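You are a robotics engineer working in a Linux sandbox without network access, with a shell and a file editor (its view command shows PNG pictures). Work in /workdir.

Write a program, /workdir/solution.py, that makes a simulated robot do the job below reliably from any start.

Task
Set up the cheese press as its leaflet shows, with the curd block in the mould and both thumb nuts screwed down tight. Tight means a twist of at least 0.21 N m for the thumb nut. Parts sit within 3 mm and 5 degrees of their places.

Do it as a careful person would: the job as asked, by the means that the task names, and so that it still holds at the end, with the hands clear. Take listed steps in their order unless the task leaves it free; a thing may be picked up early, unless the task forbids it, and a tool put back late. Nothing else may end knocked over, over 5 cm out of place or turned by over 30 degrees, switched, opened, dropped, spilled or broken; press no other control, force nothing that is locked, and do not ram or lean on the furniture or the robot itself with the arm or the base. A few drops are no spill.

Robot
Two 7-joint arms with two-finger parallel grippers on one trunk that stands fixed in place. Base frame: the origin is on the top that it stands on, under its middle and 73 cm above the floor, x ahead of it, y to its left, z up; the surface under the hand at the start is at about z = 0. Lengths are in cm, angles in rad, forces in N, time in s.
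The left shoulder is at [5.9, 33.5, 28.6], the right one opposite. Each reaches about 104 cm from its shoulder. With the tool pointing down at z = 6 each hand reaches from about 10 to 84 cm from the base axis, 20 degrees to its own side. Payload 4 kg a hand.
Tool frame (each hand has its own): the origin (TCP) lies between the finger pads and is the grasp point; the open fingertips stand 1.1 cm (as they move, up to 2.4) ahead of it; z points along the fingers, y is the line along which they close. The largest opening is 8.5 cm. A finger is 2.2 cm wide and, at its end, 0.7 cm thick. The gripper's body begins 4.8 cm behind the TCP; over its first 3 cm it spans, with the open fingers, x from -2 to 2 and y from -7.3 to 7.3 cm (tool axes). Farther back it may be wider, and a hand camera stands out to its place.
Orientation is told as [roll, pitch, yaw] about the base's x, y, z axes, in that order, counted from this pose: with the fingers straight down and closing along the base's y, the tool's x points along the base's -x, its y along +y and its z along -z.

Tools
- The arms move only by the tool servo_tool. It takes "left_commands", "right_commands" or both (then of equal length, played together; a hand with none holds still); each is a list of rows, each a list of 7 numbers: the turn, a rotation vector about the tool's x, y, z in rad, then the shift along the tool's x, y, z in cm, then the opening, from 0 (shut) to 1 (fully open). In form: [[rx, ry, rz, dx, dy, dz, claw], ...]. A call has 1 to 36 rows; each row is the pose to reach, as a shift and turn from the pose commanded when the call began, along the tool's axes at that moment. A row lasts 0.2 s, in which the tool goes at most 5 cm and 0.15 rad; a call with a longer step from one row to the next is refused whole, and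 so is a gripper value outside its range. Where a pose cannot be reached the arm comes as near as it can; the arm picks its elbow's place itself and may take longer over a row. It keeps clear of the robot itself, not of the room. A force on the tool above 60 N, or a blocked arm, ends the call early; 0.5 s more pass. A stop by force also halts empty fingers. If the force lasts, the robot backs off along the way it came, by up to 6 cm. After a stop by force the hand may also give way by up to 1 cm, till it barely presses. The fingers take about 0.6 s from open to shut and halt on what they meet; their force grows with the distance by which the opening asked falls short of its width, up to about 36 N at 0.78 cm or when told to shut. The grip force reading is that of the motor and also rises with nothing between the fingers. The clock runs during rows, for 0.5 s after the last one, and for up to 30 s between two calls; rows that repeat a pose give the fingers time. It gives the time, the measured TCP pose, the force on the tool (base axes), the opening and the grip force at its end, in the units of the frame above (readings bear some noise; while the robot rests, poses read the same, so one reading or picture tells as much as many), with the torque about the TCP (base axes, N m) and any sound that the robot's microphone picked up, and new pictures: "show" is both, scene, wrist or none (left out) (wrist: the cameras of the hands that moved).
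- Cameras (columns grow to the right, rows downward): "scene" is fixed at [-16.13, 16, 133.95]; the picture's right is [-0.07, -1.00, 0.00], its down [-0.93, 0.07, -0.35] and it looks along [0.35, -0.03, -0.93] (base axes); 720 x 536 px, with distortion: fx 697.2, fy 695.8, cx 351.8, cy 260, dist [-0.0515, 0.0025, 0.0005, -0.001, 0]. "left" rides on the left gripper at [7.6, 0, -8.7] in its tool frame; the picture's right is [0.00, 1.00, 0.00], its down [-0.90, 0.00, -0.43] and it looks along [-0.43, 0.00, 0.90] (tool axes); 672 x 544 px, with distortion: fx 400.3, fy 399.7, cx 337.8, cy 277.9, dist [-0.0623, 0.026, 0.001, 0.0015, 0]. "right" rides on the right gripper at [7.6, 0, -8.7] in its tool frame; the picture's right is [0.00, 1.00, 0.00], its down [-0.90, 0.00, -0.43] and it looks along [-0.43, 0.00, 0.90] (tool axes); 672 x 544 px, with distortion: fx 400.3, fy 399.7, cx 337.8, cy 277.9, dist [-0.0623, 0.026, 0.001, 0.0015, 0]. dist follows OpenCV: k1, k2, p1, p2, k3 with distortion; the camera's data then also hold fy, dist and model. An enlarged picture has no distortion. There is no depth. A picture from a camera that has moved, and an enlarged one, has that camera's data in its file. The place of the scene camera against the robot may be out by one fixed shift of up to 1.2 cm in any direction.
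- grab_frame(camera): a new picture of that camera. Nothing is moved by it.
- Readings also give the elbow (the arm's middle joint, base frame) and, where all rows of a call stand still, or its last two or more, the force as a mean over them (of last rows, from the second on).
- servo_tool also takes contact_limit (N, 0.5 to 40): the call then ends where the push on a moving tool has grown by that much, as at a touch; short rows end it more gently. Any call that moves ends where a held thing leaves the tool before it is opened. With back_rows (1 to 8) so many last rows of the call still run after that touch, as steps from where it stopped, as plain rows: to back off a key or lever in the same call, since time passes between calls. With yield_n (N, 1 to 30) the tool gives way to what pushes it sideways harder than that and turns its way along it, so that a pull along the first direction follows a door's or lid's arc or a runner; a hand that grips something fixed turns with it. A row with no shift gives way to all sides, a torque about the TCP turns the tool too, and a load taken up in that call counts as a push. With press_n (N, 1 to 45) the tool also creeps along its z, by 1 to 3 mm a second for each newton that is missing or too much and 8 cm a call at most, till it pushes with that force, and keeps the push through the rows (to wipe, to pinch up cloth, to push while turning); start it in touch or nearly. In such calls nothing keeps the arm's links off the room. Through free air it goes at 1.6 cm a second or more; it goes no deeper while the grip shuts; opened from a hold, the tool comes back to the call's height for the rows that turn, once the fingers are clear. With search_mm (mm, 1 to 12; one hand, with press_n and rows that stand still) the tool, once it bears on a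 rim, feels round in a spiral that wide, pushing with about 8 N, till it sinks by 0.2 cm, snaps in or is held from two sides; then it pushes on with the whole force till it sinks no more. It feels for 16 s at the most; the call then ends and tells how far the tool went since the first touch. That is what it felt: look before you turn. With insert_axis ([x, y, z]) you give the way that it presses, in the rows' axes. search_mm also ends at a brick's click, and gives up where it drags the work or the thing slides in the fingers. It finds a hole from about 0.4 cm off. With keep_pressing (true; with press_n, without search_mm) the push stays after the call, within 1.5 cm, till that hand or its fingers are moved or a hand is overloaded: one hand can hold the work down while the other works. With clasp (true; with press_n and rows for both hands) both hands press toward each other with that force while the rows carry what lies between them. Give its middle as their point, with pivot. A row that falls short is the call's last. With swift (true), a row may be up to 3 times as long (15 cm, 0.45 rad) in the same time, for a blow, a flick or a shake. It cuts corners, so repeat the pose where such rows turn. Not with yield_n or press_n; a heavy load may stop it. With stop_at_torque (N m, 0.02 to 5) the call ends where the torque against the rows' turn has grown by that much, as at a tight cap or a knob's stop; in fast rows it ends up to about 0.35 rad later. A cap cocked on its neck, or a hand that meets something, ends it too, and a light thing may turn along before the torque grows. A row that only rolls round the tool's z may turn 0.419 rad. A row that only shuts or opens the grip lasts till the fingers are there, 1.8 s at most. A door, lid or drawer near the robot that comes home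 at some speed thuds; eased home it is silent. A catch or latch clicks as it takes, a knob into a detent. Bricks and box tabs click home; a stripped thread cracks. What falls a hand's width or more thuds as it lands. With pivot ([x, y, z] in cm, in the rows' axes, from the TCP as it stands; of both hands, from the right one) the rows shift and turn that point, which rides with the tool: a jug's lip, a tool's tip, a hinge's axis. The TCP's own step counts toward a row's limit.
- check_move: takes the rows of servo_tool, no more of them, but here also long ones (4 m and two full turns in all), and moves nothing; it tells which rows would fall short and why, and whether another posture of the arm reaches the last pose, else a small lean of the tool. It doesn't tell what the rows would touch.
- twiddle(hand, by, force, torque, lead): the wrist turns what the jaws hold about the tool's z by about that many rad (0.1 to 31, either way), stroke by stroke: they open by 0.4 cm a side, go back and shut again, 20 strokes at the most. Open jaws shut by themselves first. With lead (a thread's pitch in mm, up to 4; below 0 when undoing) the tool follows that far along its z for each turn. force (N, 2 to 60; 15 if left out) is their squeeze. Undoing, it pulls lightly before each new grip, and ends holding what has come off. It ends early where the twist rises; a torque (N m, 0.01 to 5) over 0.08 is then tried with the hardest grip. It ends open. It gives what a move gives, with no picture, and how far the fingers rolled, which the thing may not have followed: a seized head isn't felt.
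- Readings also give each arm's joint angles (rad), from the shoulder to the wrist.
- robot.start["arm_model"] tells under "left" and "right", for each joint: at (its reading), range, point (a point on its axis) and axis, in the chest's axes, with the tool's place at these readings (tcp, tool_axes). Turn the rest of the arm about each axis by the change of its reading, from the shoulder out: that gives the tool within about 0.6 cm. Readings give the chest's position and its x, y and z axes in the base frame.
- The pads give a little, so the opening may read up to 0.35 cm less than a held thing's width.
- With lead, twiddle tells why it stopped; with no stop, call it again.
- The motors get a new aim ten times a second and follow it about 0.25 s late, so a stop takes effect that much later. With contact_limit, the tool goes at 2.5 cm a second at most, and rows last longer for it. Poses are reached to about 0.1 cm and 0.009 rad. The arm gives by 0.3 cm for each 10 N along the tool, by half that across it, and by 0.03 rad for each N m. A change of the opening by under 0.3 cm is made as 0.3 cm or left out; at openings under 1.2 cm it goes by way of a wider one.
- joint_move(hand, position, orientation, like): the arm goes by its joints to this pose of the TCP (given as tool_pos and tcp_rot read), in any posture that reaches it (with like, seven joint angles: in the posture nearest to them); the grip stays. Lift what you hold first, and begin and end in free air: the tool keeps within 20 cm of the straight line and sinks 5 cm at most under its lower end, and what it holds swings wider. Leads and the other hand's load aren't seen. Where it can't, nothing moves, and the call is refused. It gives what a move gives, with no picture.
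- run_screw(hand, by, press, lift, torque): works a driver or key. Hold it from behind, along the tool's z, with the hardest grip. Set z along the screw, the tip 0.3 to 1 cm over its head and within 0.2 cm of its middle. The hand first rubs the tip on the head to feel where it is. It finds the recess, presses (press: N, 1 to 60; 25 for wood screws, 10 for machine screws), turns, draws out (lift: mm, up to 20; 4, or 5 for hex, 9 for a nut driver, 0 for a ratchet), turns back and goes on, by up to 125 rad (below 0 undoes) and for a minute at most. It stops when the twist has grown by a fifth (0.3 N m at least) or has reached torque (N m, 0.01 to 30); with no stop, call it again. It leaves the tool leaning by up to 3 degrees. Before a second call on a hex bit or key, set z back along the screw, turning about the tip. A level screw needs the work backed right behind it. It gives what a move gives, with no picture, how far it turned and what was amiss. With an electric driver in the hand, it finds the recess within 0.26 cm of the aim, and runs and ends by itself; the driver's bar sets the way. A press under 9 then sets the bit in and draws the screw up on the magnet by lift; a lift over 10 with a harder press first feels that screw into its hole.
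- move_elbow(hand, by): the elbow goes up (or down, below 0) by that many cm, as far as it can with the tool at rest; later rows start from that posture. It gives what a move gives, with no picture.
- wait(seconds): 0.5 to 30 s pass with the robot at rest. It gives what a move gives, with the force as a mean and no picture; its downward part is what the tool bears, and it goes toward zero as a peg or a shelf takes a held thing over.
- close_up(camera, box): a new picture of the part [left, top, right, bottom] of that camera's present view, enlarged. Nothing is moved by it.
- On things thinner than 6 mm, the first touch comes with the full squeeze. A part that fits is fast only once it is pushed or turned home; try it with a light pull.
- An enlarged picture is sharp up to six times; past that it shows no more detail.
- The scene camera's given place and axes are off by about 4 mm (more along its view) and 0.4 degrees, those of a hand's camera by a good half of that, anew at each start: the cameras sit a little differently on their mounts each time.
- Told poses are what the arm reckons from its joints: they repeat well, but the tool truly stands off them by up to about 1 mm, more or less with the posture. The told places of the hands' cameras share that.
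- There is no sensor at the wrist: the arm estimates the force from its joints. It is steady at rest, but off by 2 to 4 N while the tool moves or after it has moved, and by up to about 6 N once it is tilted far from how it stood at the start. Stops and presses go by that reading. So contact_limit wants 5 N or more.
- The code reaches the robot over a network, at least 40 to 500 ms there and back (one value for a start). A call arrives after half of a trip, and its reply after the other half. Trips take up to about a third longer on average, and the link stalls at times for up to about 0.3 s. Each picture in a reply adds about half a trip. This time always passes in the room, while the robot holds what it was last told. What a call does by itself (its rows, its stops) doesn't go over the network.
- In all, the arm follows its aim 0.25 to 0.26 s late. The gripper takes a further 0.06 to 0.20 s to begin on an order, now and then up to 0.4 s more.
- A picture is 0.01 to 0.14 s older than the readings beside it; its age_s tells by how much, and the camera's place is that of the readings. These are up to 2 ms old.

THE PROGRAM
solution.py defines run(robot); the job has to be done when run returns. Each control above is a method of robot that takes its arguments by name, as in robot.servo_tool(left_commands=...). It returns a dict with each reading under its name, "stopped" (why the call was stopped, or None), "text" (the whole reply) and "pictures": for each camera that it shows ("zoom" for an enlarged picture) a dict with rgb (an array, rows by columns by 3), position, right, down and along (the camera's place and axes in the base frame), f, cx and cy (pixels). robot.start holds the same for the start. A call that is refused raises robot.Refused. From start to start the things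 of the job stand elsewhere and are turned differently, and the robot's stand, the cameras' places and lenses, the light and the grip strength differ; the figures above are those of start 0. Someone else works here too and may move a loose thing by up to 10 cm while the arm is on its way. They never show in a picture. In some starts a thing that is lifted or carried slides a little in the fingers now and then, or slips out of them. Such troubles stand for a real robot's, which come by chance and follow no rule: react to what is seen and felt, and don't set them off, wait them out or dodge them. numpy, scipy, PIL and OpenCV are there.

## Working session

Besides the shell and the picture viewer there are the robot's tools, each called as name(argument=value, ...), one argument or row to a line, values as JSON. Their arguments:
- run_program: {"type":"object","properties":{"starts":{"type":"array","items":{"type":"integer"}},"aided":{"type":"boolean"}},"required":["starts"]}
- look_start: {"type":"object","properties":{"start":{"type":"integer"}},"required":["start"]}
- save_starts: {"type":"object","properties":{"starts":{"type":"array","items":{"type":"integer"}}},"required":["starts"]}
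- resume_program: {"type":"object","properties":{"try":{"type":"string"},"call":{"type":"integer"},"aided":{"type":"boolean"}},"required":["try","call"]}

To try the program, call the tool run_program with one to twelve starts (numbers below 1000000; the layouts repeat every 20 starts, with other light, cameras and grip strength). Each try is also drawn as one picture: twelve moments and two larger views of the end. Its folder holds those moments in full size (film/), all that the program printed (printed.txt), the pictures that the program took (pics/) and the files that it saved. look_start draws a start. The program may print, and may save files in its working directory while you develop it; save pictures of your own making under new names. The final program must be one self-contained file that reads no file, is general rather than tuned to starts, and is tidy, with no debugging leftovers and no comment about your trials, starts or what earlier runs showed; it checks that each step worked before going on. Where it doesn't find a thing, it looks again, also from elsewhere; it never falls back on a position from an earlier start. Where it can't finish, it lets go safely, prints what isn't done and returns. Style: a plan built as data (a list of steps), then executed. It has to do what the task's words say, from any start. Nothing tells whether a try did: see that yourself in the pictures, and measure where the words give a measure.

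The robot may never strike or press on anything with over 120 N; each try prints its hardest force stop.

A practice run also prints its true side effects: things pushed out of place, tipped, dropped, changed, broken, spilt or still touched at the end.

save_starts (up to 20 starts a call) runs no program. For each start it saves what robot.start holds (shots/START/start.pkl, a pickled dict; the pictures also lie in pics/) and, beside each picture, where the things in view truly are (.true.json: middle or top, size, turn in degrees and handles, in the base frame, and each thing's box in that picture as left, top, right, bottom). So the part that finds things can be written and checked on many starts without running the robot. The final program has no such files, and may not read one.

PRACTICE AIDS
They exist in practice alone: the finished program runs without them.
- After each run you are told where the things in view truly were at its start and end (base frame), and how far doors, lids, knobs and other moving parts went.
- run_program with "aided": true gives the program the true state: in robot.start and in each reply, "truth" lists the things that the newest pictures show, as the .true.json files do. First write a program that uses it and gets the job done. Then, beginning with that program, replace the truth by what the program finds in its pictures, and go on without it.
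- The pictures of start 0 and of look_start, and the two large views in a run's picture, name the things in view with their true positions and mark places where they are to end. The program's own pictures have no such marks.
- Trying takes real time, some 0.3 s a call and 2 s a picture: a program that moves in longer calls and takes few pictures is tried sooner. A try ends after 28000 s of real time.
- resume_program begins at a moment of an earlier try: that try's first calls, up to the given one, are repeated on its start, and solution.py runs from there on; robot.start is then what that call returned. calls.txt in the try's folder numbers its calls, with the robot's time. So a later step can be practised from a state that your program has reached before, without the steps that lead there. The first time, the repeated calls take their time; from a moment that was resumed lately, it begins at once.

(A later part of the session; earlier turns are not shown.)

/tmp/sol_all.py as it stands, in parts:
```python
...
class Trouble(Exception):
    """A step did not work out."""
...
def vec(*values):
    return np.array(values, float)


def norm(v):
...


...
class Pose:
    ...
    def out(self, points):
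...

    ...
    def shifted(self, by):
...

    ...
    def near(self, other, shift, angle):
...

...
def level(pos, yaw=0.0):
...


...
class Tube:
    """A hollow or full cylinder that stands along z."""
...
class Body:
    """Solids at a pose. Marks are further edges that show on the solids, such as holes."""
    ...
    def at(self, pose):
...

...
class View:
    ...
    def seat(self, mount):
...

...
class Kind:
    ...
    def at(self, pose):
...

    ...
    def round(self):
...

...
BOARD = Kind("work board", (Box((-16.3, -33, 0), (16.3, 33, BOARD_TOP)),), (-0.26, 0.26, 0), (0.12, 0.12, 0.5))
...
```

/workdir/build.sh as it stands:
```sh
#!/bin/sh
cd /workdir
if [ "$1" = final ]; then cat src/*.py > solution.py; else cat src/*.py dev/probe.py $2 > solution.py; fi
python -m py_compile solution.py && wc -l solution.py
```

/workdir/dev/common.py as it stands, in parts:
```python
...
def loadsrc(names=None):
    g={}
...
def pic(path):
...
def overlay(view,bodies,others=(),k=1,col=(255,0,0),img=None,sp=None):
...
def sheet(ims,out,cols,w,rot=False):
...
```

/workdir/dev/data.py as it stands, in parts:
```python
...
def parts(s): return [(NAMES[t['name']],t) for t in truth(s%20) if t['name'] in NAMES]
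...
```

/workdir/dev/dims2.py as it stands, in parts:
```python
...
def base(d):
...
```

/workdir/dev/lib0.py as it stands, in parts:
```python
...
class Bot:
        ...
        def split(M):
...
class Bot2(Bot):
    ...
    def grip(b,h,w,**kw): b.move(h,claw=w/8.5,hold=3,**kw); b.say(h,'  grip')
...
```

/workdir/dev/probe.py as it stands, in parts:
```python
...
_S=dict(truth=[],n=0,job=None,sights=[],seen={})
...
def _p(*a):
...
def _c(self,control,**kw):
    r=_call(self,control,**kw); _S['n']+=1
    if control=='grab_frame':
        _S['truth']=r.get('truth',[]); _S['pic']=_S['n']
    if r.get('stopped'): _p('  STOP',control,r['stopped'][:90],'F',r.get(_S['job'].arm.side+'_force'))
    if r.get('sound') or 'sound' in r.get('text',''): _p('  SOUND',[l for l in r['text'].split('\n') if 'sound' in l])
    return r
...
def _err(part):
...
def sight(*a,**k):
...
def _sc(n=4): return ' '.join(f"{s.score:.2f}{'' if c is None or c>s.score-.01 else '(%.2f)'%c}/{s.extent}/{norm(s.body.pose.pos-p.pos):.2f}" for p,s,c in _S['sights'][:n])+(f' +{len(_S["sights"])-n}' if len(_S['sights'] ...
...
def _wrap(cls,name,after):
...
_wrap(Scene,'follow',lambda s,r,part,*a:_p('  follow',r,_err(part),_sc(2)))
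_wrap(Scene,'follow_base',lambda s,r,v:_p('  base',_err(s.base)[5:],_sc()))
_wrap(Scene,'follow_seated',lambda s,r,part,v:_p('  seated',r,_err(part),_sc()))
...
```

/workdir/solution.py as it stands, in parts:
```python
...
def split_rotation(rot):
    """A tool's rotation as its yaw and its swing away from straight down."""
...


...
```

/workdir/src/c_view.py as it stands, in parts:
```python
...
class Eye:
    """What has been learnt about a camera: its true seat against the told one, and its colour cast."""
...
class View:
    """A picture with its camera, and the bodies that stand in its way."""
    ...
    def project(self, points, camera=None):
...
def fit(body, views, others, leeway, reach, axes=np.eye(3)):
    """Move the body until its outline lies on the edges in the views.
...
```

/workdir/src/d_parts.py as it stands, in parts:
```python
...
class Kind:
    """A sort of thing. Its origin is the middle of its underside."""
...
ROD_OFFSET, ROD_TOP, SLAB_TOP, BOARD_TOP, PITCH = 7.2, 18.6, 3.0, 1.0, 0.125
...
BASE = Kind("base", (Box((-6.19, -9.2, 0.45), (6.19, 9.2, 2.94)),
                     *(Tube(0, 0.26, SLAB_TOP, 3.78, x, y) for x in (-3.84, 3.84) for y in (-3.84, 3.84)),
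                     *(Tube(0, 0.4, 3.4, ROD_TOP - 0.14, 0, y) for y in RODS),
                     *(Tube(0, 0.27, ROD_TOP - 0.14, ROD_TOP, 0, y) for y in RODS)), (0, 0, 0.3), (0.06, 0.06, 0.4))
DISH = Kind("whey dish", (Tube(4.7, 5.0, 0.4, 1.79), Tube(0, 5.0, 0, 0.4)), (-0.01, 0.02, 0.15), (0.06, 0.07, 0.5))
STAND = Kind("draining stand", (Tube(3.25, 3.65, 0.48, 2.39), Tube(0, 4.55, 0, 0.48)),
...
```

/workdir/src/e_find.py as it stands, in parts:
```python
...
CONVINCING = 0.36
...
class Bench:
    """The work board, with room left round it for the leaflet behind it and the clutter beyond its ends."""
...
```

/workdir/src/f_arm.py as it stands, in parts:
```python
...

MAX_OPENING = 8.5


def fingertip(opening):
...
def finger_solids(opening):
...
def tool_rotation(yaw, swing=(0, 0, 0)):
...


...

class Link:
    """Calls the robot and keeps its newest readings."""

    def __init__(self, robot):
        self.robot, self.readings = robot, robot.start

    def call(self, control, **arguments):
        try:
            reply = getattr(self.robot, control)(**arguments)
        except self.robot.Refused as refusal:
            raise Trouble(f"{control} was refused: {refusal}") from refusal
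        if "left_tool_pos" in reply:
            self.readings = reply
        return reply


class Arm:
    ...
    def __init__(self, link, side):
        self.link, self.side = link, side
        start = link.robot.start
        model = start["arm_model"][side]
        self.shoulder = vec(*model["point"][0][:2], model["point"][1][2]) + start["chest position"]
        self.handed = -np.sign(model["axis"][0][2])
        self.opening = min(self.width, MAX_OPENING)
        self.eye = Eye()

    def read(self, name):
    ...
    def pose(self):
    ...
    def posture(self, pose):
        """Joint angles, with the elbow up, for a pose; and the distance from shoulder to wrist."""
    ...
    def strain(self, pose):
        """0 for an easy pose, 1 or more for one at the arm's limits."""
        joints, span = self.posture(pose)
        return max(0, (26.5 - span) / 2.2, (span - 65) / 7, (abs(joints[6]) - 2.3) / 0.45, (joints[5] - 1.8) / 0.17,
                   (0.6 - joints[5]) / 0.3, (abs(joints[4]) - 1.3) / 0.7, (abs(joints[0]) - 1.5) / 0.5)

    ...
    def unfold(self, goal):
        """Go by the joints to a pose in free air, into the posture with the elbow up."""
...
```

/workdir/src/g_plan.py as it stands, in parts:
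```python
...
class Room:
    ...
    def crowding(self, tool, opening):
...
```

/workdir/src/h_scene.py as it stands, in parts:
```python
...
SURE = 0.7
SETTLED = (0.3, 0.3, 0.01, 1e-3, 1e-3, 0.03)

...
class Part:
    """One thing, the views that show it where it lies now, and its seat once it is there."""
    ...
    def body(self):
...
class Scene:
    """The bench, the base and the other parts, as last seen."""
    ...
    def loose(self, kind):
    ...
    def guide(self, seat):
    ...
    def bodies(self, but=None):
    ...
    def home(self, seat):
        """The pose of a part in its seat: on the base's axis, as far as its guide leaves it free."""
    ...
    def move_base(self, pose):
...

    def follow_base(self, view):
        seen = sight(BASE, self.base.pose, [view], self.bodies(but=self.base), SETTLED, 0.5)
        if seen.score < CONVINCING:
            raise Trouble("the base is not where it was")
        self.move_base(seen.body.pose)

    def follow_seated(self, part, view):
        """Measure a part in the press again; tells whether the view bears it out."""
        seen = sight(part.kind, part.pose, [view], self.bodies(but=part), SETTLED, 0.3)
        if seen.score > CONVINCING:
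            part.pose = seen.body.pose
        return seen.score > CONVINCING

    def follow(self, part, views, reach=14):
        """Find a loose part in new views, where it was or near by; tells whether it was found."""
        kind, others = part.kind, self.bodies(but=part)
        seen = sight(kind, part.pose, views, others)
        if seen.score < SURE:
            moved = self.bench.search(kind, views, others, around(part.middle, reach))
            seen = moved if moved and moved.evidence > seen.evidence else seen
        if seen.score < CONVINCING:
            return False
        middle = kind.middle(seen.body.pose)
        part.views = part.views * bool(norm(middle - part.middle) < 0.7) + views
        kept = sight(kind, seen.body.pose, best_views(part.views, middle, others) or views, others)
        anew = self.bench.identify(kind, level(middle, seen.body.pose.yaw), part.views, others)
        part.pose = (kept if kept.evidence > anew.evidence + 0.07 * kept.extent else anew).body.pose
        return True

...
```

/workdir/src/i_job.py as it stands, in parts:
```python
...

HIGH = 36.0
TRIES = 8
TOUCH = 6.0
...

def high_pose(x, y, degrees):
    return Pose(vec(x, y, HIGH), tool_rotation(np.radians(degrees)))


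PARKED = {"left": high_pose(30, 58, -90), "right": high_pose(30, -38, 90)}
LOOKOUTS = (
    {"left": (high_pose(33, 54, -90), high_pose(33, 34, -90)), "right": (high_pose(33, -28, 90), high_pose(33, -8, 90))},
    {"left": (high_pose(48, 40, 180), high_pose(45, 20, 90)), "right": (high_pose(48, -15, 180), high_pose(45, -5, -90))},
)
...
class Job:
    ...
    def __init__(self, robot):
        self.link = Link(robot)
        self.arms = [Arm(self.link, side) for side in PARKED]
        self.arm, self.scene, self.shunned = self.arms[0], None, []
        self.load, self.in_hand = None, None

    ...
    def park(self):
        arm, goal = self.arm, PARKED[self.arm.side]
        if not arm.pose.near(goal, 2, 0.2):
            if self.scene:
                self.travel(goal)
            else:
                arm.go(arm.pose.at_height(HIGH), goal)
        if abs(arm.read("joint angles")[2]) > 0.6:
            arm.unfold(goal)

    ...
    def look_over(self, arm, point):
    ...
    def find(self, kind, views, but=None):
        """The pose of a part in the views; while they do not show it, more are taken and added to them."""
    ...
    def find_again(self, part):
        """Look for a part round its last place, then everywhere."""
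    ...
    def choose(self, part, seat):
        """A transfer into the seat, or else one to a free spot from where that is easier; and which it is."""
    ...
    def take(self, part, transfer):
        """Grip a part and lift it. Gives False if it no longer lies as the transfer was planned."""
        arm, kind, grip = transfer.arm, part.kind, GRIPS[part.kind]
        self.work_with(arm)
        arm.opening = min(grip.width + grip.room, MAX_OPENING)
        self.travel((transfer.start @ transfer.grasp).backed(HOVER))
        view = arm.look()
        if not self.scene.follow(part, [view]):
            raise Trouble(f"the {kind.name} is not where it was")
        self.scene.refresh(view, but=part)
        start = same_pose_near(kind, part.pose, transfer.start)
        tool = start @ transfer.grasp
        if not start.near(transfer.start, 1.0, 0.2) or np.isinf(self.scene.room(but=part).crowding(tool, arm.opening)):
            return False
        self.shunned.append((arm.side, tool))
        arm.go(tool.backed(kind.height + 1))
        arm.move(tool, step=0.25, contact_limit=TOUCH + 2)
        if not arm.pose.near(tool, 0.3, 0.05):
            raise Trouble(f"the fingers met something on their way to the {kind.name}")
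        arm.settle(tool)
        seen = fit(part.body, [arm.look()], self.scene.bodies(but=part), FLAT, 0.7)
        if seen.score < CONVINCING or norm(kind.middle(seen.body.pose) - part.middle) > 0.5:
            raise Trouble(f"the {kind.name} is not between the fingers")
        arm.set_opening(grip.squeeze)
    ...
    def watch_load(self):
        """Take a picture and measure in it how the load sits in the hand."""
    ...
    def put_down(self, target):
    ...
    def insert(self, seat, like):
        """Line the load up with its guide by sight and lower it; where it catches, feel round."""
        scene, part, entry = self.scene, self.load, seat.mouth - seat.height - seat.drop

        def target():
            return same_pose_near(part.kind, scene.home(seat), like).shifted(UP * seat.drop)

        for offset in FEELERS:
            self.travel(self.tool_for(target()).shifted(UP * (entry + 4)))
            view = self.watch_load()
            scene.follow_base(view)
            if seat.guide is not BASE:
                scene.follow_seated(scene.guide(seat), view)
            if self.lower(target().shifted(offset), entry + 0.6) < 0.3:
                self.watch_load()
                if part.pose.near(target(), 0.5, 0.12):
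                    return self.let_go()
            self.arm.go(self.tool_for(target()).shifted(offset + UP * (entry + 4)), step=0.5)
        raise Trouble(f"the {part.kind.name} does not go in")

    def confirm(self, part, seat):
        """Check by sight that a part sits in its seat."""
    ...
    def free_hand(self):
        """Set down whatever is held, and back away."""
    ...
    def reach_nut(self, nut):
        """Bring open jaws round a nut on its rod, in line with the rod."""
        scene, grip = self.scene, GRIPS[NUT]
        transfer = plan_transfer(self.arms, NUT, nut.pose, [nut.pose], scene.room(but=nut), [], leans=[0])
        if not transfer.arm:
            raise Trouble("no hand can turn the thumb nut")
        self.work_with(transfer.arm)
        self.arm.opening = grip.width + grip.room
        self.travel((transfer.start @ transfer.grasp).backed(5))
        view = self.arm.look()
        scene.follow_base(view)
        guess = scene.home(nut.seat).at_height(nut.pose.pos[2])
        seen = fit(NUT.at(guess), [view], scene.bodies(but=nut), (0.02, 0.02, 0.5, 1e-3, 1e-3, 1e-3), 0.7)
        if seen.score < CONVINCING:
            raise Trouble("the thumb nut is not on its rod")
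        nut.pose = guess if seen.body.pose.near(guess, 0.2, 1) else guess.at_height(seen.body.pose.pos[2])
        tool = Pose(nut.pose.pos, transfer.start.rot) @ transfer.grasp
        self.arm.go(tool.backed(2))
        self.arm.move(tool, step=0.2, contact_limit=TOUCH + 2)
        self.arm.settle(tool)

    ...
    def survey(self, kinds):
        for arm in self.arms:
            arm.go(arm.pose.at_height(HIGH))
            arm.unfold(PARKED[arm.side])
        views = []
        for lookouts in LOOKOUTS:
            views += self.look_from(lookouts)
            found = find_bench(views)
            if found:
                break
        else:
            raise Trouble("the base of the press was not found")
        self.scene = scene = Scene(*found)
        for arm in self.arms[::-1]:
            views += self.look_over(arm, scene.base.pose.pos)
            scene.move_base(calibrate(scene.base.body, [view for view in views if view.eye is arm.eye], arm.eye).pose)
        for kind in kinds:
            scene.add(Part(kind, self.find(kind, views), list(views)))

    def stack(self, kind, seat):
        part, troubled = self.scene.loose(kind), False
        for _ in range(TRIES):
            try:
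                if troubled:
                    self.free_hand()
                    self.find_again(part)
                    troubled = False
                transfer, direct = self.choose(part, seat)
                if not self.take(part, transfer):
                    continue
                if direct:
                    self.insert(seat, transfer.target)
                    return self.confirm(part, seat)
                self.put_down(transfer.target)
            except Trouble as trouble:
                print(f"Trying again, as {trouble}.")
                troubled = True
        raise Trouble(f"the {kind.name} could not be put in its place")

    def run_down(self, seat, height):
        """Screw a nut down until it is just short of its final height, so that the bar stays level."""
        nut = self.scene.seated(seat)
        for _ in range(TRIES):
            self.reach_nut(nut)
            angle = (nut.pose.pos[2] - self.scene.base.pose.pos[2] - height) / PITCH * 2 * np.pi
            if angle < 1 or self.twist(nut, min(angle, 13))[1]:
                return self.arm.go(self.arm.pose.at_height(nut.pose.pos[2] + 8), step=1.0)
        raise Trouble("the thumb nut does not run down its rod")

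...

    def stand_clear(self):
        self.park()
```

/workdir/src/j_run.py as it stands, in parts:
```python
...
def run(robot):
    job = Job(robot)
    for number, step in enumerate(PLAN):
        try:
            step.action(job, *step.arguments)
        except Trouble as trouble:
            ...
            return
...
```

```bash
cd /workdir && cat > dev/ev.py <<'E'
import sys; sys.path.insert(0,'/workdir/dev')
from common import *
S=loadsrc('abcdefghi')
KN={k.name:k for k in (S.BASE,*S.GRIPS)}
TN={'whey dish':'whey dish','draining stand':'draining stand','mould':'cheese mould','curd block':'curd block','lid':'mould lid','pressing block':'pressing block','cross bar':'cross bar','collar':'spacer collar','thumb nut':'thumb nut','base':'cheese press base'}
class Ev:
    def __init__(s,d,f,run):
        s.__dict__.update(d); s.file=f; s.run=run; P=lambda t:S.Pose(*t)
        s.tool=P(d['tool']); s.parts=[S.Part(KN[n],P(p),[],seat or None) for n,p,seat in d['parts']]
        s.scene=S.Scene(S.Bench(S.BOARD.at(P(d['board']))),s.parts[0].pose); s.scene.parts=s.parts; s.scene.base=s.parts[0]
        if s.load is not None: s.load=s.parts[s.load]; s.in_hand=P(s.in_hand); s.load.pose=s.tool@s.in_hand
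        s._v=None
    @property
    def view(s):
        if s._v is None: s._v=S.View(pic(s.file),S.Eye(S.Pose(*s.seat),s.cast),[S.Body(S.finger_solids(s.w),s.tool)])
        return s._v
    def true(s,kind,near):
        T=[t for t in s.truth if t['name']==TN[kind.name] and 'tilt' in t]
        return min(T,key=lambda t:S.norm(near-t['centre'])) if T else None
def events(run):
    run=glob.glob(f'/workdir/runs/{run}*')[0] if not run.startswith('/') else run
    fs=sorted(glob.glob(run+'/pics/*_left.png')+glob.glob(run+'/pics/*_right.png'),key=lambda f:int(os.path.basename(f).split('_')[0]))
    fs=[f for f in fs if not os.path.basename(f).startswith('000')]
    E=pickle.load(open(run+'/events.pkl','rb'))
    return [Ev(d,f,os.path.basename(run)) for d,f in zip(E,fs[len(fs)-len(E):])]
E
python - <<'E'
import sys; sys.path.insert(0,'/workdir/dev')
from ev import *
E={e.call:e for e in events('020')}
ims=[]
for c in (187,235,255,312,331,342):
    e=E[c]; v=e.view; o=e.scene.bodies(but=e.scene.base)
    f=S.fit(e.scene.base.body,[v],o,S.SETTLED,.5)
    im=overlay(v,[f.body],o,k=1,sp=.25)
    ims.append(im)
sheet(ims,'/tmp/m.png',3,660)
E
sed -n 272,277p runs/020_start19/calls.txt
```

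```text
272 585.4 s servo_tool
273 585.5 s grab_frame
274 589.2 s servo_tool
275 590.4 s servo_tool
276 592.4 s servo_tool
277 593.4 s servo_tool
```

View /tmp/m.png

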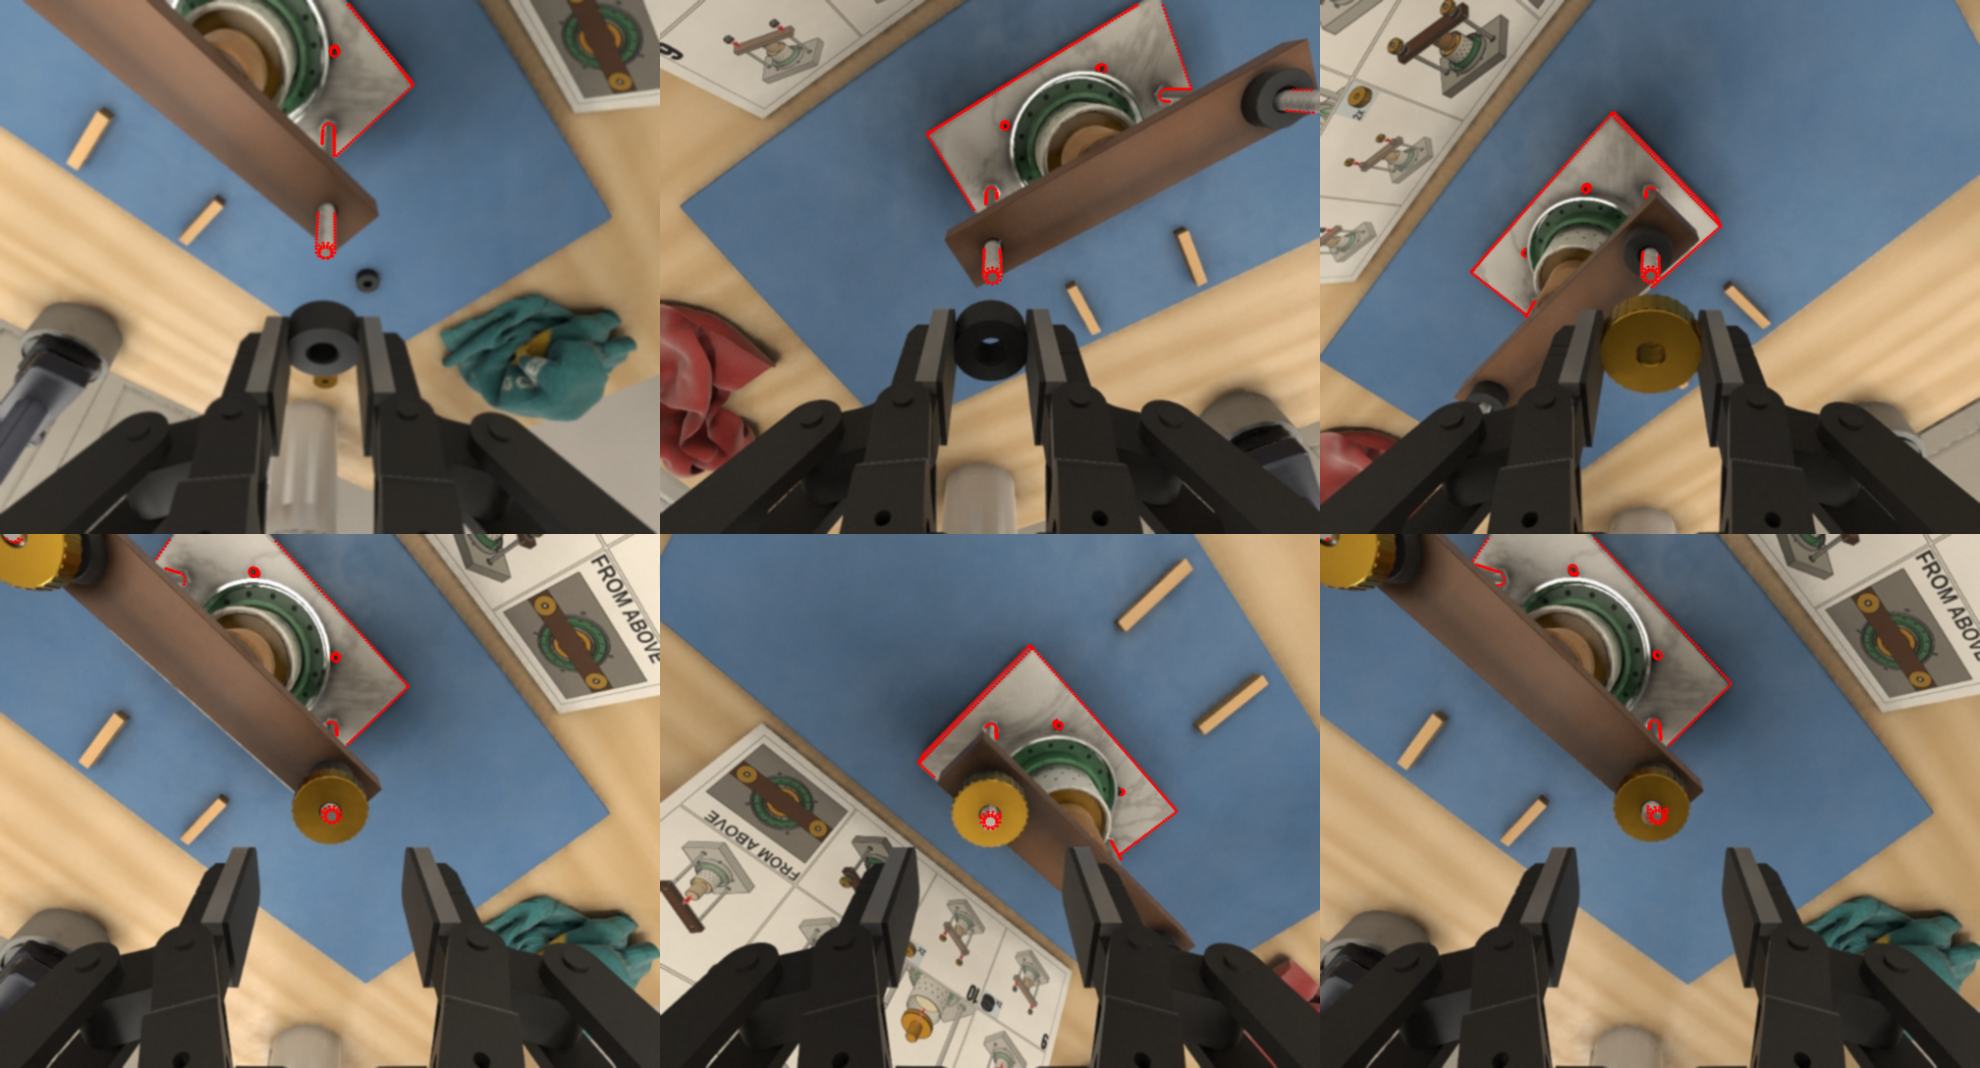

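```bash
cd /workdir && cat dev/lib0.py > solution.py && cat >> solution.py <<'E'
def run(robot):
    r=robot.start
    print({k:r[k] for k in r if k.startswith(('left_','right_tool','right_elbow'))}); print(r['text'][-600:])
E
python - <<'E'
import sys; sys.path.insert(0,'/workdir/dev')
from ev import *
E={e.call:e for e in events('020')}
for c in (273,279,282): print(c,E[c].tool.pos,np.degrees(S.split_rotation(E[c].tool.rot)[0]),S.split_rotation(E[c].tool.rot)[1])
p=pickle.load(open('shots/19/start.pkl','rb')); print(p['arm_model']['left']['range'],p['arm_model']['left']['point'][:3])
E
```

```text
273 [ 17.88 -27.6   26.9 ] 169.99617674308726 [ 0.00318556  0.00654616 -0.        ]
279 [ 14.51 -20.64  27.03] 169.99700753487915 [-0.00208587  0.0054451   0.        ]
282 [ 12.5  -20.25  11.74] 120.03465807990747 [ 0.00150157 -0.00259717  0.        ]
[[-3.05433, 3.05433], [-2.19911, 2.19911], [-3.05433, 3.05433], [0.03491, 2.53073], [-3.05433, 3.05433], [-2.04204, 2.04204], [-3.05433, 3.05433]] [[6.0, 33.0, -12.83], [6.14, 33.52, 0.0], [14.65, 31.91, 19.18]]
```

resume_program(
  try="runs/020_start19",
  call=274,
)

```text
start 19: the program ran to its end; ended at 589 s after 0 calls; force stops 0; side effects: none; picture: runs/021_start19/film.png
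truly, at the start (base frame, cm): whey dish middle [43.5, 21.7, 1.9], turned -57.0 degrees; draining stand middle [22.4, 22.9, 2.2], turned 149.0 degrees; cheese mould middle [48.6, -11.3, 3.8], turned -96.0 degrees; curd block middle [47.6, -22.6, 3.0], turned -74.0 degrees; mould lid middle [36.5, -11.5, 2.4], turned -90.0 degrees; pressing block middle [39.0, -22.4, 3.0], turned -36.0 degrees; cross bar middle [25.5, 4.0, 3.0], turned -90.0 degrees; spacer collar middle [21.3, -9.5, 1.6], turned -14.0 degrees; spacer collar middle [31.6, -17.8, 1.6], turned 168.0 degrees; thumb nut middle [15.5, -17.2, 0.8], turned 98.0 degrees; thumb nut middle [15.9, -27.2, 0.8], turned -149.0 degrees; cheese press base middle [40.5, 4.0, 10.3], turned -90.0 degrees; cheese press leaflet middle [64.5, 4.0, 13.3], turned -90.0 degrees; blue work board middle [37.0, 4.0, 1.1], turned -90.0 degrees; lid middle [66.5, -38.0, 16.7], turned -90.0 degrees; teal t-shirt middle [38.8, -41.0, 3.2], its own corners (two of the hem, then the upper outer ends) [[30.9, -41.5, 0.1], [38.1, -40.7, 0.1], [43.7, -50.9, 0.1], [33.3, -33.4, 0.1]], the middle of its top edge [47.2, -43.3, 0.5], 20% lying open
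truly, at the end (base frame, cm): whey dish middle [40.6, 3.9, 4.9], turned -42.0 degrees; draining stand middle [40.6, 4.0, 5.6], turned 29.0 degrees; cheese mould middle [40.6, 4.1, 7.7], turned -66.0 degrees; curd block middle [40.5, 4.1, 6.9], turned -44.0 degrees; mould lid middle [40.6, 4.2, 10.3], turned -59.0 degrees; pressing block middle [40.6, 4.1, 12.5], turned -6.0 degrees; cross bar middle [40.5, 4.0, 15.3], turned -90.0 degrees; spacer collar middle [40.6, -3.1, 16.7], turned -22.0 degrees; spacer collar middle [40.6, 11.2, 16.7], turned -117.0 degrees; thumb nut middle [12.6, -20.2, 0.8], turned -150.0 degrees; teal t-shirt middle [38.8, -41.0, 3.2], its own corners (two of the hem, then the upper outer ends) [[30.9, -41.5, 0.1], [38.1, -40.7, 0.1], [43.7, -50.9, 0.1], [33.3, -33.4, 0.1]], the middle of its top edge [47.2, -43.3, 0.5], 20% lying open; lid middle [66.5, -38.0, 16.7], turned -90.0 degrees
{'left_tool_pos': [17.86, -27.57, 31.22], 'left_tcp_rot': [0.0, -0.007, 2.967], 'left_force': [0.4, 1.4, -0.6], 'left_wrist_torque': [-0.18, -0.02, -0.09], 'left_grip_width': 4.88, 'left_grasp_force': 0.0, 'left_joint angles': [1.237, 0.862, -0.511, 0.581, 0.38, 1.756, -1.34], 'left_elbow': [16.99, 3.2, 56.2], 'right_tool_pos': [30.03, -37.96, 36.01], 'right_elbow': [-0.31, -30.11, 70.1]}
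eft hand out of reach, approached as far as the arm can: row 2 (row 2: the arm would meet the other arm; short by 0.6 cm and 0.0 rad)
right_tool_pos: [30.03, -37.96, 36.01]
right_tcp_rot: [-0.002, 0.0, 1.574]
right_force: [0.0, -0.4, -3.3]
right_wrist_torque: [0.17, -0.16, -0.01]
right_grip_width: 3.36
right_grasp_force: 0.0
right_joint angles: [-0.511, -0.162, -0.241, 1.827, -0.04, 1.47, -1.292]
right_elbow: [-0.31, -30.11, 70.1]
left joints allow a turn about the tool's z of: [4.538, -1.047]
chest position: [-0.01, -0.01, 28.56]
chest axes: [[1.0, 0.0, 0.0], [0.0, 1.0, 0.0], [0.0, 0.0, 1.0]]
```

```bash
cd /workdir && cat > dev/t_rod.py <<'E'
from ev import *
ROD=(S.Tube(0,.4,-5.1,-.14),S.Tube(0,.27,-.14,0))
ims=[]
for run in sys.argv[1:]:
  for e in events(run):
    if e.by not in('watch_load','reach_nut') or (e.load and e.load.kind not in (S.COLLAR,S.NUT)): continue
    b=e.scene.base.pose; tb=np.array(e.true(S.BASE,b.pos)['centre'])
    y=min(S.RODS,key=lambda y:S.norm((b.out(S.vec(0,y,0))-e.tool.pos)[:2])); top=b@S.level((0,y,18.6))
    if e.load and not 3<e.load.pose.pos[2]-top.pos[2]<6: continue
    v=e.view; o=e.scene.bodies(but=e.scene.base)
    f=S.fit(e.scene.base.body,[v],o,S.SETTLED,.5); t=tb[:2]+(0,y)
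    r=S.fit(S.Body(ROD,top),[v],o,S.SETTLED,.35)
    print(e.run[:3],e.call,e.side[0],e.load.kind.name if e.load else '-','prior',np.round(top.pos[:2]-t,2),'base',np.round(f.body.pose.out(S.vec(0,y,0))[:2]-t,2),'rod',np.round(r.body.pose.pos[:2]-t,2),f'{r.score:.2f}/{r.extent}')
    u=v.project(top.pos).astype(int); im=overlay(v,[r.body],o,k=5,sp=.12); ims.append(im[max(0,(u[1]-55)*5):(u[1]+25)*5,(u[0]-30)*5:(u[0]+30)*5])
sheet(ims,'/tmp/m.png',6,250)
E
python dev/t_rod.py 020
```

```text
020 187 r collar prior [0.02 0.06] base [0.12 0.15] rod [0.03 0.08] 0.73/62
020 194 r collar prior [0.04 0.08] base [0.13 0.15] rod [0.02 0.08] 0.73/62
020 235 l collar prior [-0.01  0.05] base [0.07 0.03] rod [ 0.01 -0.07] 0.84/61
020 255 l thumb nut prior [-0.05 -0.02] base [ 0.03 -0.02] rod [-0.05 -0.07] 0.73/53
020 291 l thumb nut prior [-0.02 -0.05] base [0.08 0.  ] rod [ 0.03 -0.11] 0.80/51
020 301 l - prior [-0.05 -0.04] base [ 0.03 -0.02] rod [-0.02 -0.05] 0.83/24
020 312 l - prior [-0.05 -0.08] base [ 0.09 -0.06] rod [ 0.03 -0.01] 0.68/32
020 323 l - prior [ 0.01 -0.12] base [-0.01 -0.01] rod [ 0.   -0.06] 0.47/36
020 331 l - prior [-0.08 -0.07] base [-0.02 -0.03] rod [-0.04 -0.04] 0.63/38
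020 342 l - prior [-0.1  -0.08] base [ 0.3  -0.13] rod [ 0.02 -0.04] 0.62/37
```

View /tmp/m.png

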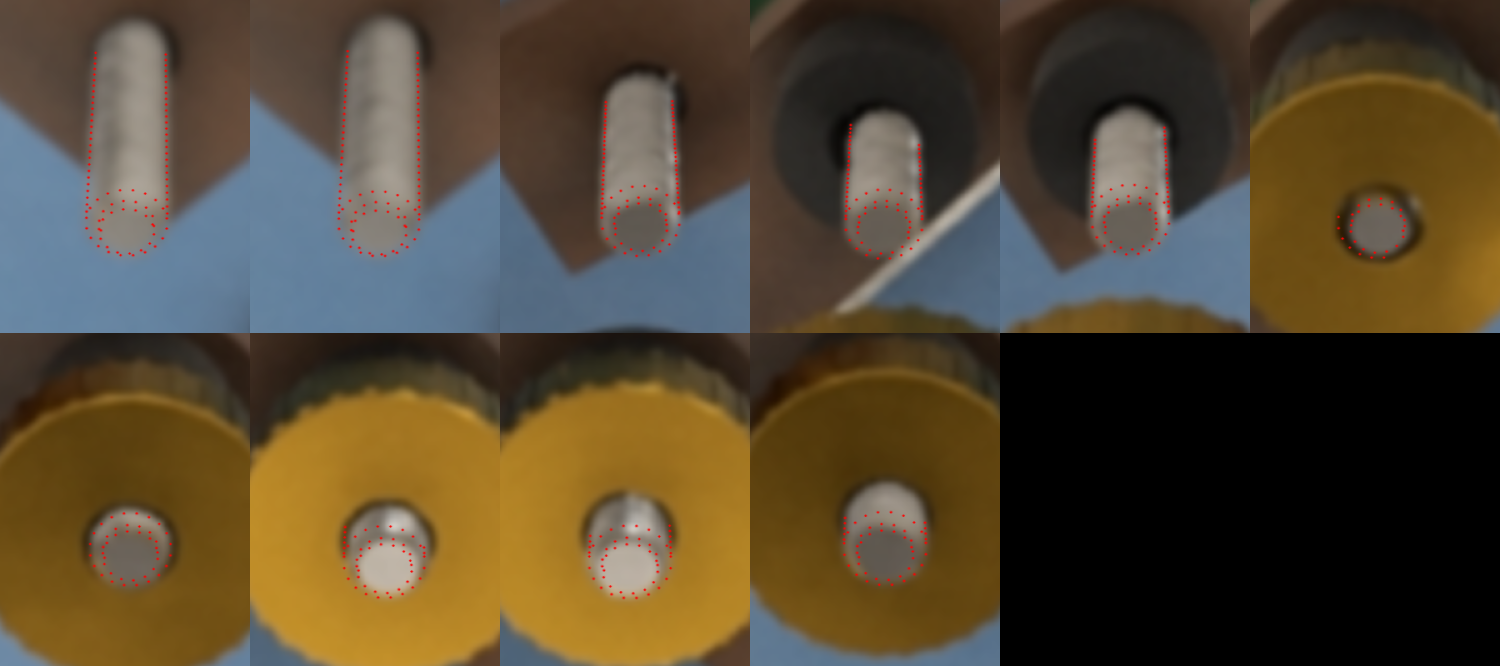

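```bash
cd /workdir && python - <<'E'
p='src/f_arm.py'; s=open(p).read()
s=s.replace('''class Link:''','''def high_pose(x, y, degrees):
    return Pose(vec(x, y, HIGH), tool_rotation(np.radians(degrees)))


PARKED = {"left": high_pose(30, 58, -90), "right": high_pose(30, -38, 90)}


class Link:''').replace("MAX_OPENING = 8.5\n","MAX_OPENING = 8.5\nHIGH = 36.0\n")
s=s.replace('''        self.handed = -np.sign''','''        self.parked, self.other_hand = PARKED[side], next(pose.pos for other, pose in PARKED.items() if other != side)
        self.handed = -np.sign''')
s=s.replace('''        """0 for an easy pose, 1 or more for one at the arm's limits."""
        joints, span = self.posture(pose)
''','''        """0 for an easy pose, 1 or more for one at the arm's limits or too near the parked other arm."""
        joints, span = self.posture(pose)
        hand = (pose.pos - np.outer((0, self.HAND), pose.axis))[:, :2]
        to_hand, to_shoulder = (norm(hand - point[:2]).min() for point in (self.other_hand, self.shoulder * (1, -1, 1)))
''').replace("(abs(joints[0]) - 1.5) / 0.5)","(abs(joints[0]) - 1.5) / 0.5,\n                   (32 - to_hand) / 9, (20 - to_shoulder) / 5)")
open(p,'w').write(s)

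p='src/d_parts.py'; s=open(p).read()
s=s.replace("DISH = Kind(","ROD_END = (Tube(0, 0.4, -5.1, -0.14), Tube(0, 0.27, -0.14, 0))\nDISH = Kind(")
open(p,'w').write(s)

p='src/h_scene.py'; s=open(p).read()
s=s.replace("SETTLED = (0.3, 0.3, 0.01, 1e-3, 1e-3, 0.03)","SETTLED = (0.3, 0.3, 0.01, 1e-3, 1e-3, 3e-4)")
a=s.index('    def follow_base'); b=s.index('    def follow_seated')
s=s[:a]+'''    def follow_press(self, view, seat):
        """Measure the base again, and then what guides a part into the seat."""
        others = self.bodies(but=self.base)
        seen = fit(self.base.body, [view], others, SETTLED, 0.5)
        if seen.score < CONVINCING:
            raise Trouble("the base is not where it was")
        self.move_base(seen.body.pose)
        if seat.guide is not BASE:
            self.follow_seated(self.guide(seat), view)
        elif seat.y:
            top = self.base.pose @ level((0, seat.y, ROD_TOP))
            seen = fit(Body(ROD_END, top), [view], others, SETTLED, 0.35)
            if seen.score > CONVINCING:
                self.move_base(self.base.pose.shifted(seen.body.pose.pos - top.pos))

'''+s[b:]
s=s.replace('''        kind, others = part.kind, self.bodies(but=part)
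        seen = sight(kind, part.pose, views, others)''','''        kind, others = part.kind, self.bodies(but=part)
        seen = sight(kind, part.pose, views, others)''')
open(p,'w').write(s)

p='src/i_job.py'; s=open(p).read()
a=s.index('def high_pose'); b=s.index('LOOKOUTS = (')
s=s[:a].rstrip('\n')+'\n'+s[b:]
s=s.replace("HIGH = 36.0\n","")
s=s.replace("arm, goal = self.arm, PARKED[self.arm.side]","arm, goal = self.arm, self.arm.parked").replace("arm.unfold(PARKED[arm.side])","arm.unfold(arm.parked)")
s=s.replace('''            view = self.watch_load()
            scene.follow_base(view)
            if seat.guide is not BASE:
                scene.follow_seated(scene.guide(seat), view)
''','''            scene.follow_press(self.watch_load(), seat)
''')
s=s.replace('''        scene.follow_base(view)
        part.pose = home = scene.home(seat)
''','''        part.pose = scene.home(seat)
        scene.follow_press(view, seat)
        part.pose = home = scene.home(seat)
''')
s=s.replace("        scene.follow_base(view)\n","        scene.follow_press(view, nut.seat)\n")
s=s.replace("guess if seen.body.pose.near(guess, 0.2, 1)","guess if seen.body.pose.near(guess, 0.35, 1)")
s=s.replace('''        self.shunned.append((arm.side, tool))
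''','').replace('''        arm.opening = min(grip.width + grip.room, MAX_OPENING)
''','''        arm.opening = min(grip.width + grip.room, MAX_OPENING)
        self.shunned.append((arm.side, transfer.start @ transfer.grasp))
''').replace('''crowding(tool, arm.opening)):
            return False''','''crowding(tool, arm.opening)):
            self.shunned.pop()
            return False''')
s=s.replace("self.load, self.in_hand = None, None","self.part, self.load, self.in_hand = None, None, None")
a=s.index('    def stack(self'); b=s.index('    def run_down')
s=s[:a]+'''    def stack(self, kind, seat):
        self.part = part = self.scene.loose(kind)
        for _ in range(TRIES):
            transfer, direct = self.choose(part, seat)
            if not self.take(part, transfer):
                continue
            if direct:
                self.insert(seat, transfer.target)
                return self.confirm(part, seat)
            self.put_down(transfer.target)
        raise Trouble(f"the {kind.name} could not be brought to its place")

'''+s[b:]
s=s.replace('''    def stand_clear(self):
        self.park()
''','''    def stand_clear(self):
        self.park()

    def recover(self):
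        """After a trouble: empty the hand, and look again for the base and for the part in work."""
        self.free_hand()
        if self.scene:
            base = self.scene.base
            views = self.look_over(self.arm, base.pose.pos)
            seen = sight(BASE, base.pose, views, self.scene.bodies(but=base))
            self.scene.move_base(seen.body.pose if seen.score > CONVINCING else self.find(BASE, views, but=base))
            if self.part and not self.part.seat:
                self.find_again(self.part)

    def perform(self, step):
        for attempt in range(TRIES):
            try:
                if attempt:
                    self.recover()
                return step.action(self, *step.arguments)
            except Trouble as trouble:
                print(f"{step.name}: {trouble}")
        raise Trouble(f"{TRIES} tries failed")
''')
open(p,'w').write(s)
p='src/j_run.py'; s=open(p).read()
s=s.replace("step.action(job, *step.arguments)","job.perform(step)")
open(p,'w').write(s)
p='dev/probe.py'; s=open(p).read()
s=s.replace("_wrap(Scene,'follow_base',lambda s,r,v:_p('  base',_err(s.base)[5:],_sc()))","_wrap(Scene,'follow_press',lambda s,r,v,seat:_p('  base',_err(s.base).split('err')[-1],_sc()))")
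s=s.replace("    if r.get('sound')","    if 'out of reach' in r.get('text',''): _p('  REACH',[l[:200] for l in r['text'].split('\\n') if 'out of reach' in l],r[_S['job'].arm.side+'_joint angles'])\n    if r.get('sound')")
open(p,'w').write(s)
E
./build.sh
```

```text
1518 solution.py
```

run_program(
  starts=[0],
  aided=true,
)

```text
start 0: the program ran to its end; ended at 1248 s after 547 calls; force stops 0; side effects: press bar is still touched; picture: runs/022_start0/film.png
truly, at the start (base frame, cm): whey dish middle [46.8, 36.3, 1.9], turned 77.0 degrees; draining stand middle [25.3, 31.6, 2.2], turned 148.0 degrees; cheese mould middle [45.5, -1.5, 3.8], turned -90.0 degrees; curd block middle [40.2, -13.9, 3.0], turned -169.0 degrees; mould lid middle [36.5, -1.5, 2.4], turned -90.0 degrees; pressing block middle [57.5, -15.8, 1.9], turned -104.0 degrees; cross bar middle [25.5, 14.0, 3.0], turned -90.0 degrees; spacer collar middle [13.6, -1.1, 0.6], turned 30.0 degrees; spacer collar middle [29.5, -6.5, 1.6], turned -90.0 degrees; thumb nut middle [17.3, -6.8, 0.8], turned 125.0 degrees; thumb nut middle [18.9, -13.8, 0.8], turned 45.0 degrees; cheese press leaflet middle [64.5, 14.0, 13.3], turned -90.0 degrees; cheese press base middle [40.5, 14.0, 10.3], turned -90.0 degrees; blue work board middle [37.0, 14.0, 1.1], turned -90.0 degrees; lid middle [66.5, 56.0, 16.7], turned -90.0 degrees; teal t-shirt middle [38.8, -31.1, 3.2], its own corners (two of the hem, then the upper outer ends) [[30.9, -31.5, 0.1], [38.1, -30.7, 0.1], [43.7, -40.9, 0.1], [33.3, -23.4, 0.1]], the middle of its top edge [47.2, -33.3, 0.5], 20% lying open
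truly, at the end (base frame, cm): whey dish middle [32.6, -2.3, 4.9], turned 22.0 degrees; draining stand middle [32.6, -2.5, 5.6], turned 112.0 degrees; cheese mould middle [32.7, -2.5, 7.7], turned -100.0 degrees; mould lid middle [32.8, -2.6, 10.2], turned -72.0 degrees; pressing block middle [32.8, -2.4, 12.5], turned -64.0 degrees; cross bar middle [32.7, -2.0, 15.3], turned -99.0 degrees; spacer collar middle [41.2, 20.0, 1.6], turned 75.0 degrees; spacer collar middle [31.6, -9.2, 17.3], turned -67.0 degrees; thumb nut middle [17.3, -6.8, 0.8], turned 125.0 degrees; thumb nut middle [18.9, -13.8, 0.8], turned 45.0 degrees; blue work board middle [37.0, 14.0, 1.1], turned -90.0 degrees; cheese press base middle [32.7, -2.0, 10.3], turned -98.0 degrees; cheese press leaflet middle [64.5, 14.0, 13.3], turned -90.0 degrees; teal t-shirt middle [38.8, -31.1, 3.2], its own corners (two of the hem, then the upper outer ends) [[30.9, -31.5, 0.1], [38.1, -30.7, 0.1], [43.7, -40.9, 0.1], [33.3, -23.4, 0.1]], the middle of its top edge [47.2, -33.3, 0.5], 20% lying open; lid middle [66.5, -43.0, 16.7], turned -90.0 degrees; lid middle [66.5, -28.0, 16.7], turned -90.0 degrees
collar onto a rod: the base is not where it was
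collar onto a rod: the base was not found
collar onto a rod: the base was not found
collar onto a rod: the base was not found
collar onto a rod: the right hand fell short by 2.2 cm
collar onto a rod: the base is not where it was
collar onto a rod: the base was not found
collar onto a rod: the fingers met something on their way to the collar
Stopped, as 8 tries failed. Not done: collar onto a rod; thumb nut onto a rod; thumb nut onto a rod; run a thumb nut down; run a thumb nut down; tighten both thumb nuts; take the hands clear.
```

```bash
cd /workdir && grep -n -E "CHOOSE|STOP|REACH|TROUBLE|SOUND" runs/022_start0/log.txt | cut -c1-260 | head -40; echo; sed -n '/CHOOSE collar/,$p' runs/022_start0/log.txt | head -24 | cut -c1-200
```

```text
2:[33 t80] CHOOSE whey dish left cost 1.0 yaw 135>90 lean 0>0 to [40.5, 14.0, 4.0] direct
12:[55 t154] CHOOSE draining stand right cost 2.7 yaw -105>-135 lean 0>0 to [40.5, 14.1, 4.4] direct
24:[76 t201] CHOOSE mould right cost 0.1 yaw -135>-135 lean 0>0 to [40.5, 14.0, 4.9] direct
36:[98 t249] CHOOSE curd block right cost 1.2 yaw -150>-135 lean 0>0 to [40.5, 13.9, 7.9] direct
48:[117 t287] CHOOSE lid right cost 1.4 yaw -165>-135 lean 0>0 to [40.5, 14.0, 8.9] direct
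60:[136 t321] CHOOSE pressing block right cost 3.5 yaw -14>-180 lean 36>54 to [40.5, 14.0, 10.5] direct
63:[138 t328] CHOOSE pressing block right cost 1.5 yaw 167>-135 lean 0>0 to [41.5, -15.3, 2.9] RELAY
68:[155 t380] CHOOSE pressing block right cost 2.0 yaw -135>-180 lean 36>54 to [40.5, 14.0, 10.5] direct
80:[174 t415] CHOOSE cross bar right cost 1.4 yaw -90>-90 lean 0>0 to [40.5, 14.0, 14.5] direct
90:[193 t457] CHOOSE collar right cost 2.9 yaw -120>-60 lean 14>14 to [40.5, 6.8, 16.3] direct
101:[213 t496] CHOOSE collar left cost 3.2 yaw 165>165 lean 14>14 to [40.5, 21.2, 16.3] direct
106:[230 t535]   STOP servo_tool stopped in row 13 (left hand): the force on the tool changed by as much as was asked; the  F [1.0, -2.1, 0.5]
110:[237 t546]   STOP servo_tool stopped in row 13 (left hand): the force on the tool changed by as much as was asked; the  F [1.4, -1.2, 0.4]
114:[244 t557]   STOP servo_tool stopped in row 14 (left hand): the force on the tool changed by as much as was asked; the  F [1.1, -1.2, -0.1]
118:[251 t568]   STOP servo_tool stopped in row 13 (left hand): the force on the tool changed by as much as was asked; the  F [1.9, -1.8, 0.0]
122:[258 t580]   STOP servo_tool stopped in row 20 (left hand): the force on the tool changed by as much as was asked; the  F [0.6, -2.0, 0.5]
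125:[262 t585] TROUBLE in follow_press the base is not where it was 0.36/246/0.24
134:[421 t950] CHOOSE collar right cost 3.9 yaw -105>117 lean 26>4 to [32.4, -58.9, 20.7] direct
135:[426 t972] TROUBLE in take the right hand fell short by 2.2 cm 
139:[456 t1031] CHOOSE collar left cost 2.1 yaw 120>165 lean 14>14 to [33.6, 4.8, 19.4] direct
143:[470 t1062] TROUBLE in follow_press the base is not where it was 0.13/228/0.37
150:[538 t1220] CHOOSE collar left cost 2.9 yaw 45>0 lean 36>36 to [62.9, 9.6, 23.4] direct
152:[547 t1248]   STOP servo_tool stopped in row 3 (left hand): the force on the tool changed by as much as was asked; the c F [-0.4, -1.6, 2.8]
153:[547 t1248] TROUBLE in take the fingers met something on their way to the collar 

[193 t457] CHOOSE collar right cost 2.9 yaw -120>-60 lean 14>14 to [40.5, 6.8, 16.3] direct
[196 t465]   follow True collar at [29.4, -6.6, 1.6] tilt 0 err [-0.06, -0.08, -0.01] ttilt 0 0.98/62/0.12 0.86/175/0.03 +2
[196 t465]   follow False thumb nut at [17.2, -6.8, 0.7] tilt 0 err [-0.08, -0.01, -0.05] ttilt 0 0.95(0.35)/62/0.07 0.95(0.35)/62/0.42 +18
[202 t474]  take True w 2.28 36.0 0.95(0.35)/62/0.07 +2 j3 -0.707
[205 t480]   load collar at [40.6, 6.7, 24.2] tilt 0 err [0.09, -0.07, 0.0] ttilt 0 0.84/56/0.06 0.84/56/0.13
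[205 t480]   base  [0.02, -0.09, -7.83] ttilt 0 dyaw -0.0 0.82/119/0.03 0.81/61/0.01
[209 t492]   lower left -0.02 F [1.5, 1.2, 1.2]
[210 t492]   load collar at [40.6, 6.7, 16.9] tilt 0 err [0.06, -0.06, -0.02] ttilt 0 0.91/43/0.05 0.60/82/1.39
[213 t496]   base  [-0.01, -0.06, -7.83] ttilt 0 dyaw -0.0 0.78/130/0.05 0.71/47/0.01
[213 t496]   seated True collar at [40.5, 6.8, 16.7] tilt 0 err [-0.01, -0.04, 0.0] ttilt 0 0.77/30/0.01
[213 t496]  confirm collar at [40.5, 6.8, 16.7] tilt 0 err [-0.01, -0.04, 0.0] ttilt 0 off [-0.0, -0.01, -0.0]
[213 t496] CHOOSE collar left cost 3.2 yaw 165>165 lean 14>14 to [40.5, 21.2, 16.3] direct
[218 t515]   follow True collar at [13.6, -1.0, 0.6] tilt 0 err [-0.04, 0.05, -0.01] ttilt 0 0.95/61/0.04 0.94/171/0.01 +2
[224 t524]  take True w 2.4 35.7 0.82/96/0.06 +2 j3 -0.784
[227 t529]   load collar at [40.3, 21.3, 24.0] tilt 1 err [-0.23, 0.07, -0.24] ttilt 0 0.67/63/0.02 0.80/70/0.38
[227 t529]   base  [-0.02, -0.0, -7.83] ttilt 0 dyaw -0.0 0.75/240/0.12 0.74/62/0.06
[230 t535]   STOP servo_tool stopped in row 13 (left hand): the force on the tool changed by as much as was asked; the  F [1.0, -2.1, 0.5]
[230 t535]   lower left 2.97 F [1.0, -2.1, 0.5]
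[234 t540]   load collar at [40.5, 21.2, 24.3] tilt 0 err [-0.34, 0.11, -0.23] ttilt 1 0.79/65/0.03 0.79/65/0.03
[234 t540]   base  [-0.05, 0.02, -7.83] ttilt 0 dyaw -0.0 0.75/251/0.08 0.73/62/0.05
[237 t546]   STOP servo_tool stopped in row 13 (left hand): the force on the tool changed by as much as was asked; the  F [1.4, -1.2, 0.4]
[237 t546]   lower left 2.96 F [1.4, -1.2, 0.4]
[241 t551]   load collar at [40.4, 21.2, 24.2] tilt 0 err [-0.27, 0.11, -0.22] ttilt 1 0.82/69/0.03 0.79/68/0.03
[241 t551]   base  [-0.03, 0.02, -7.83] ttilt 0 dyaw -0.0 0.76/249/0.04 0.74/62/0.05
```

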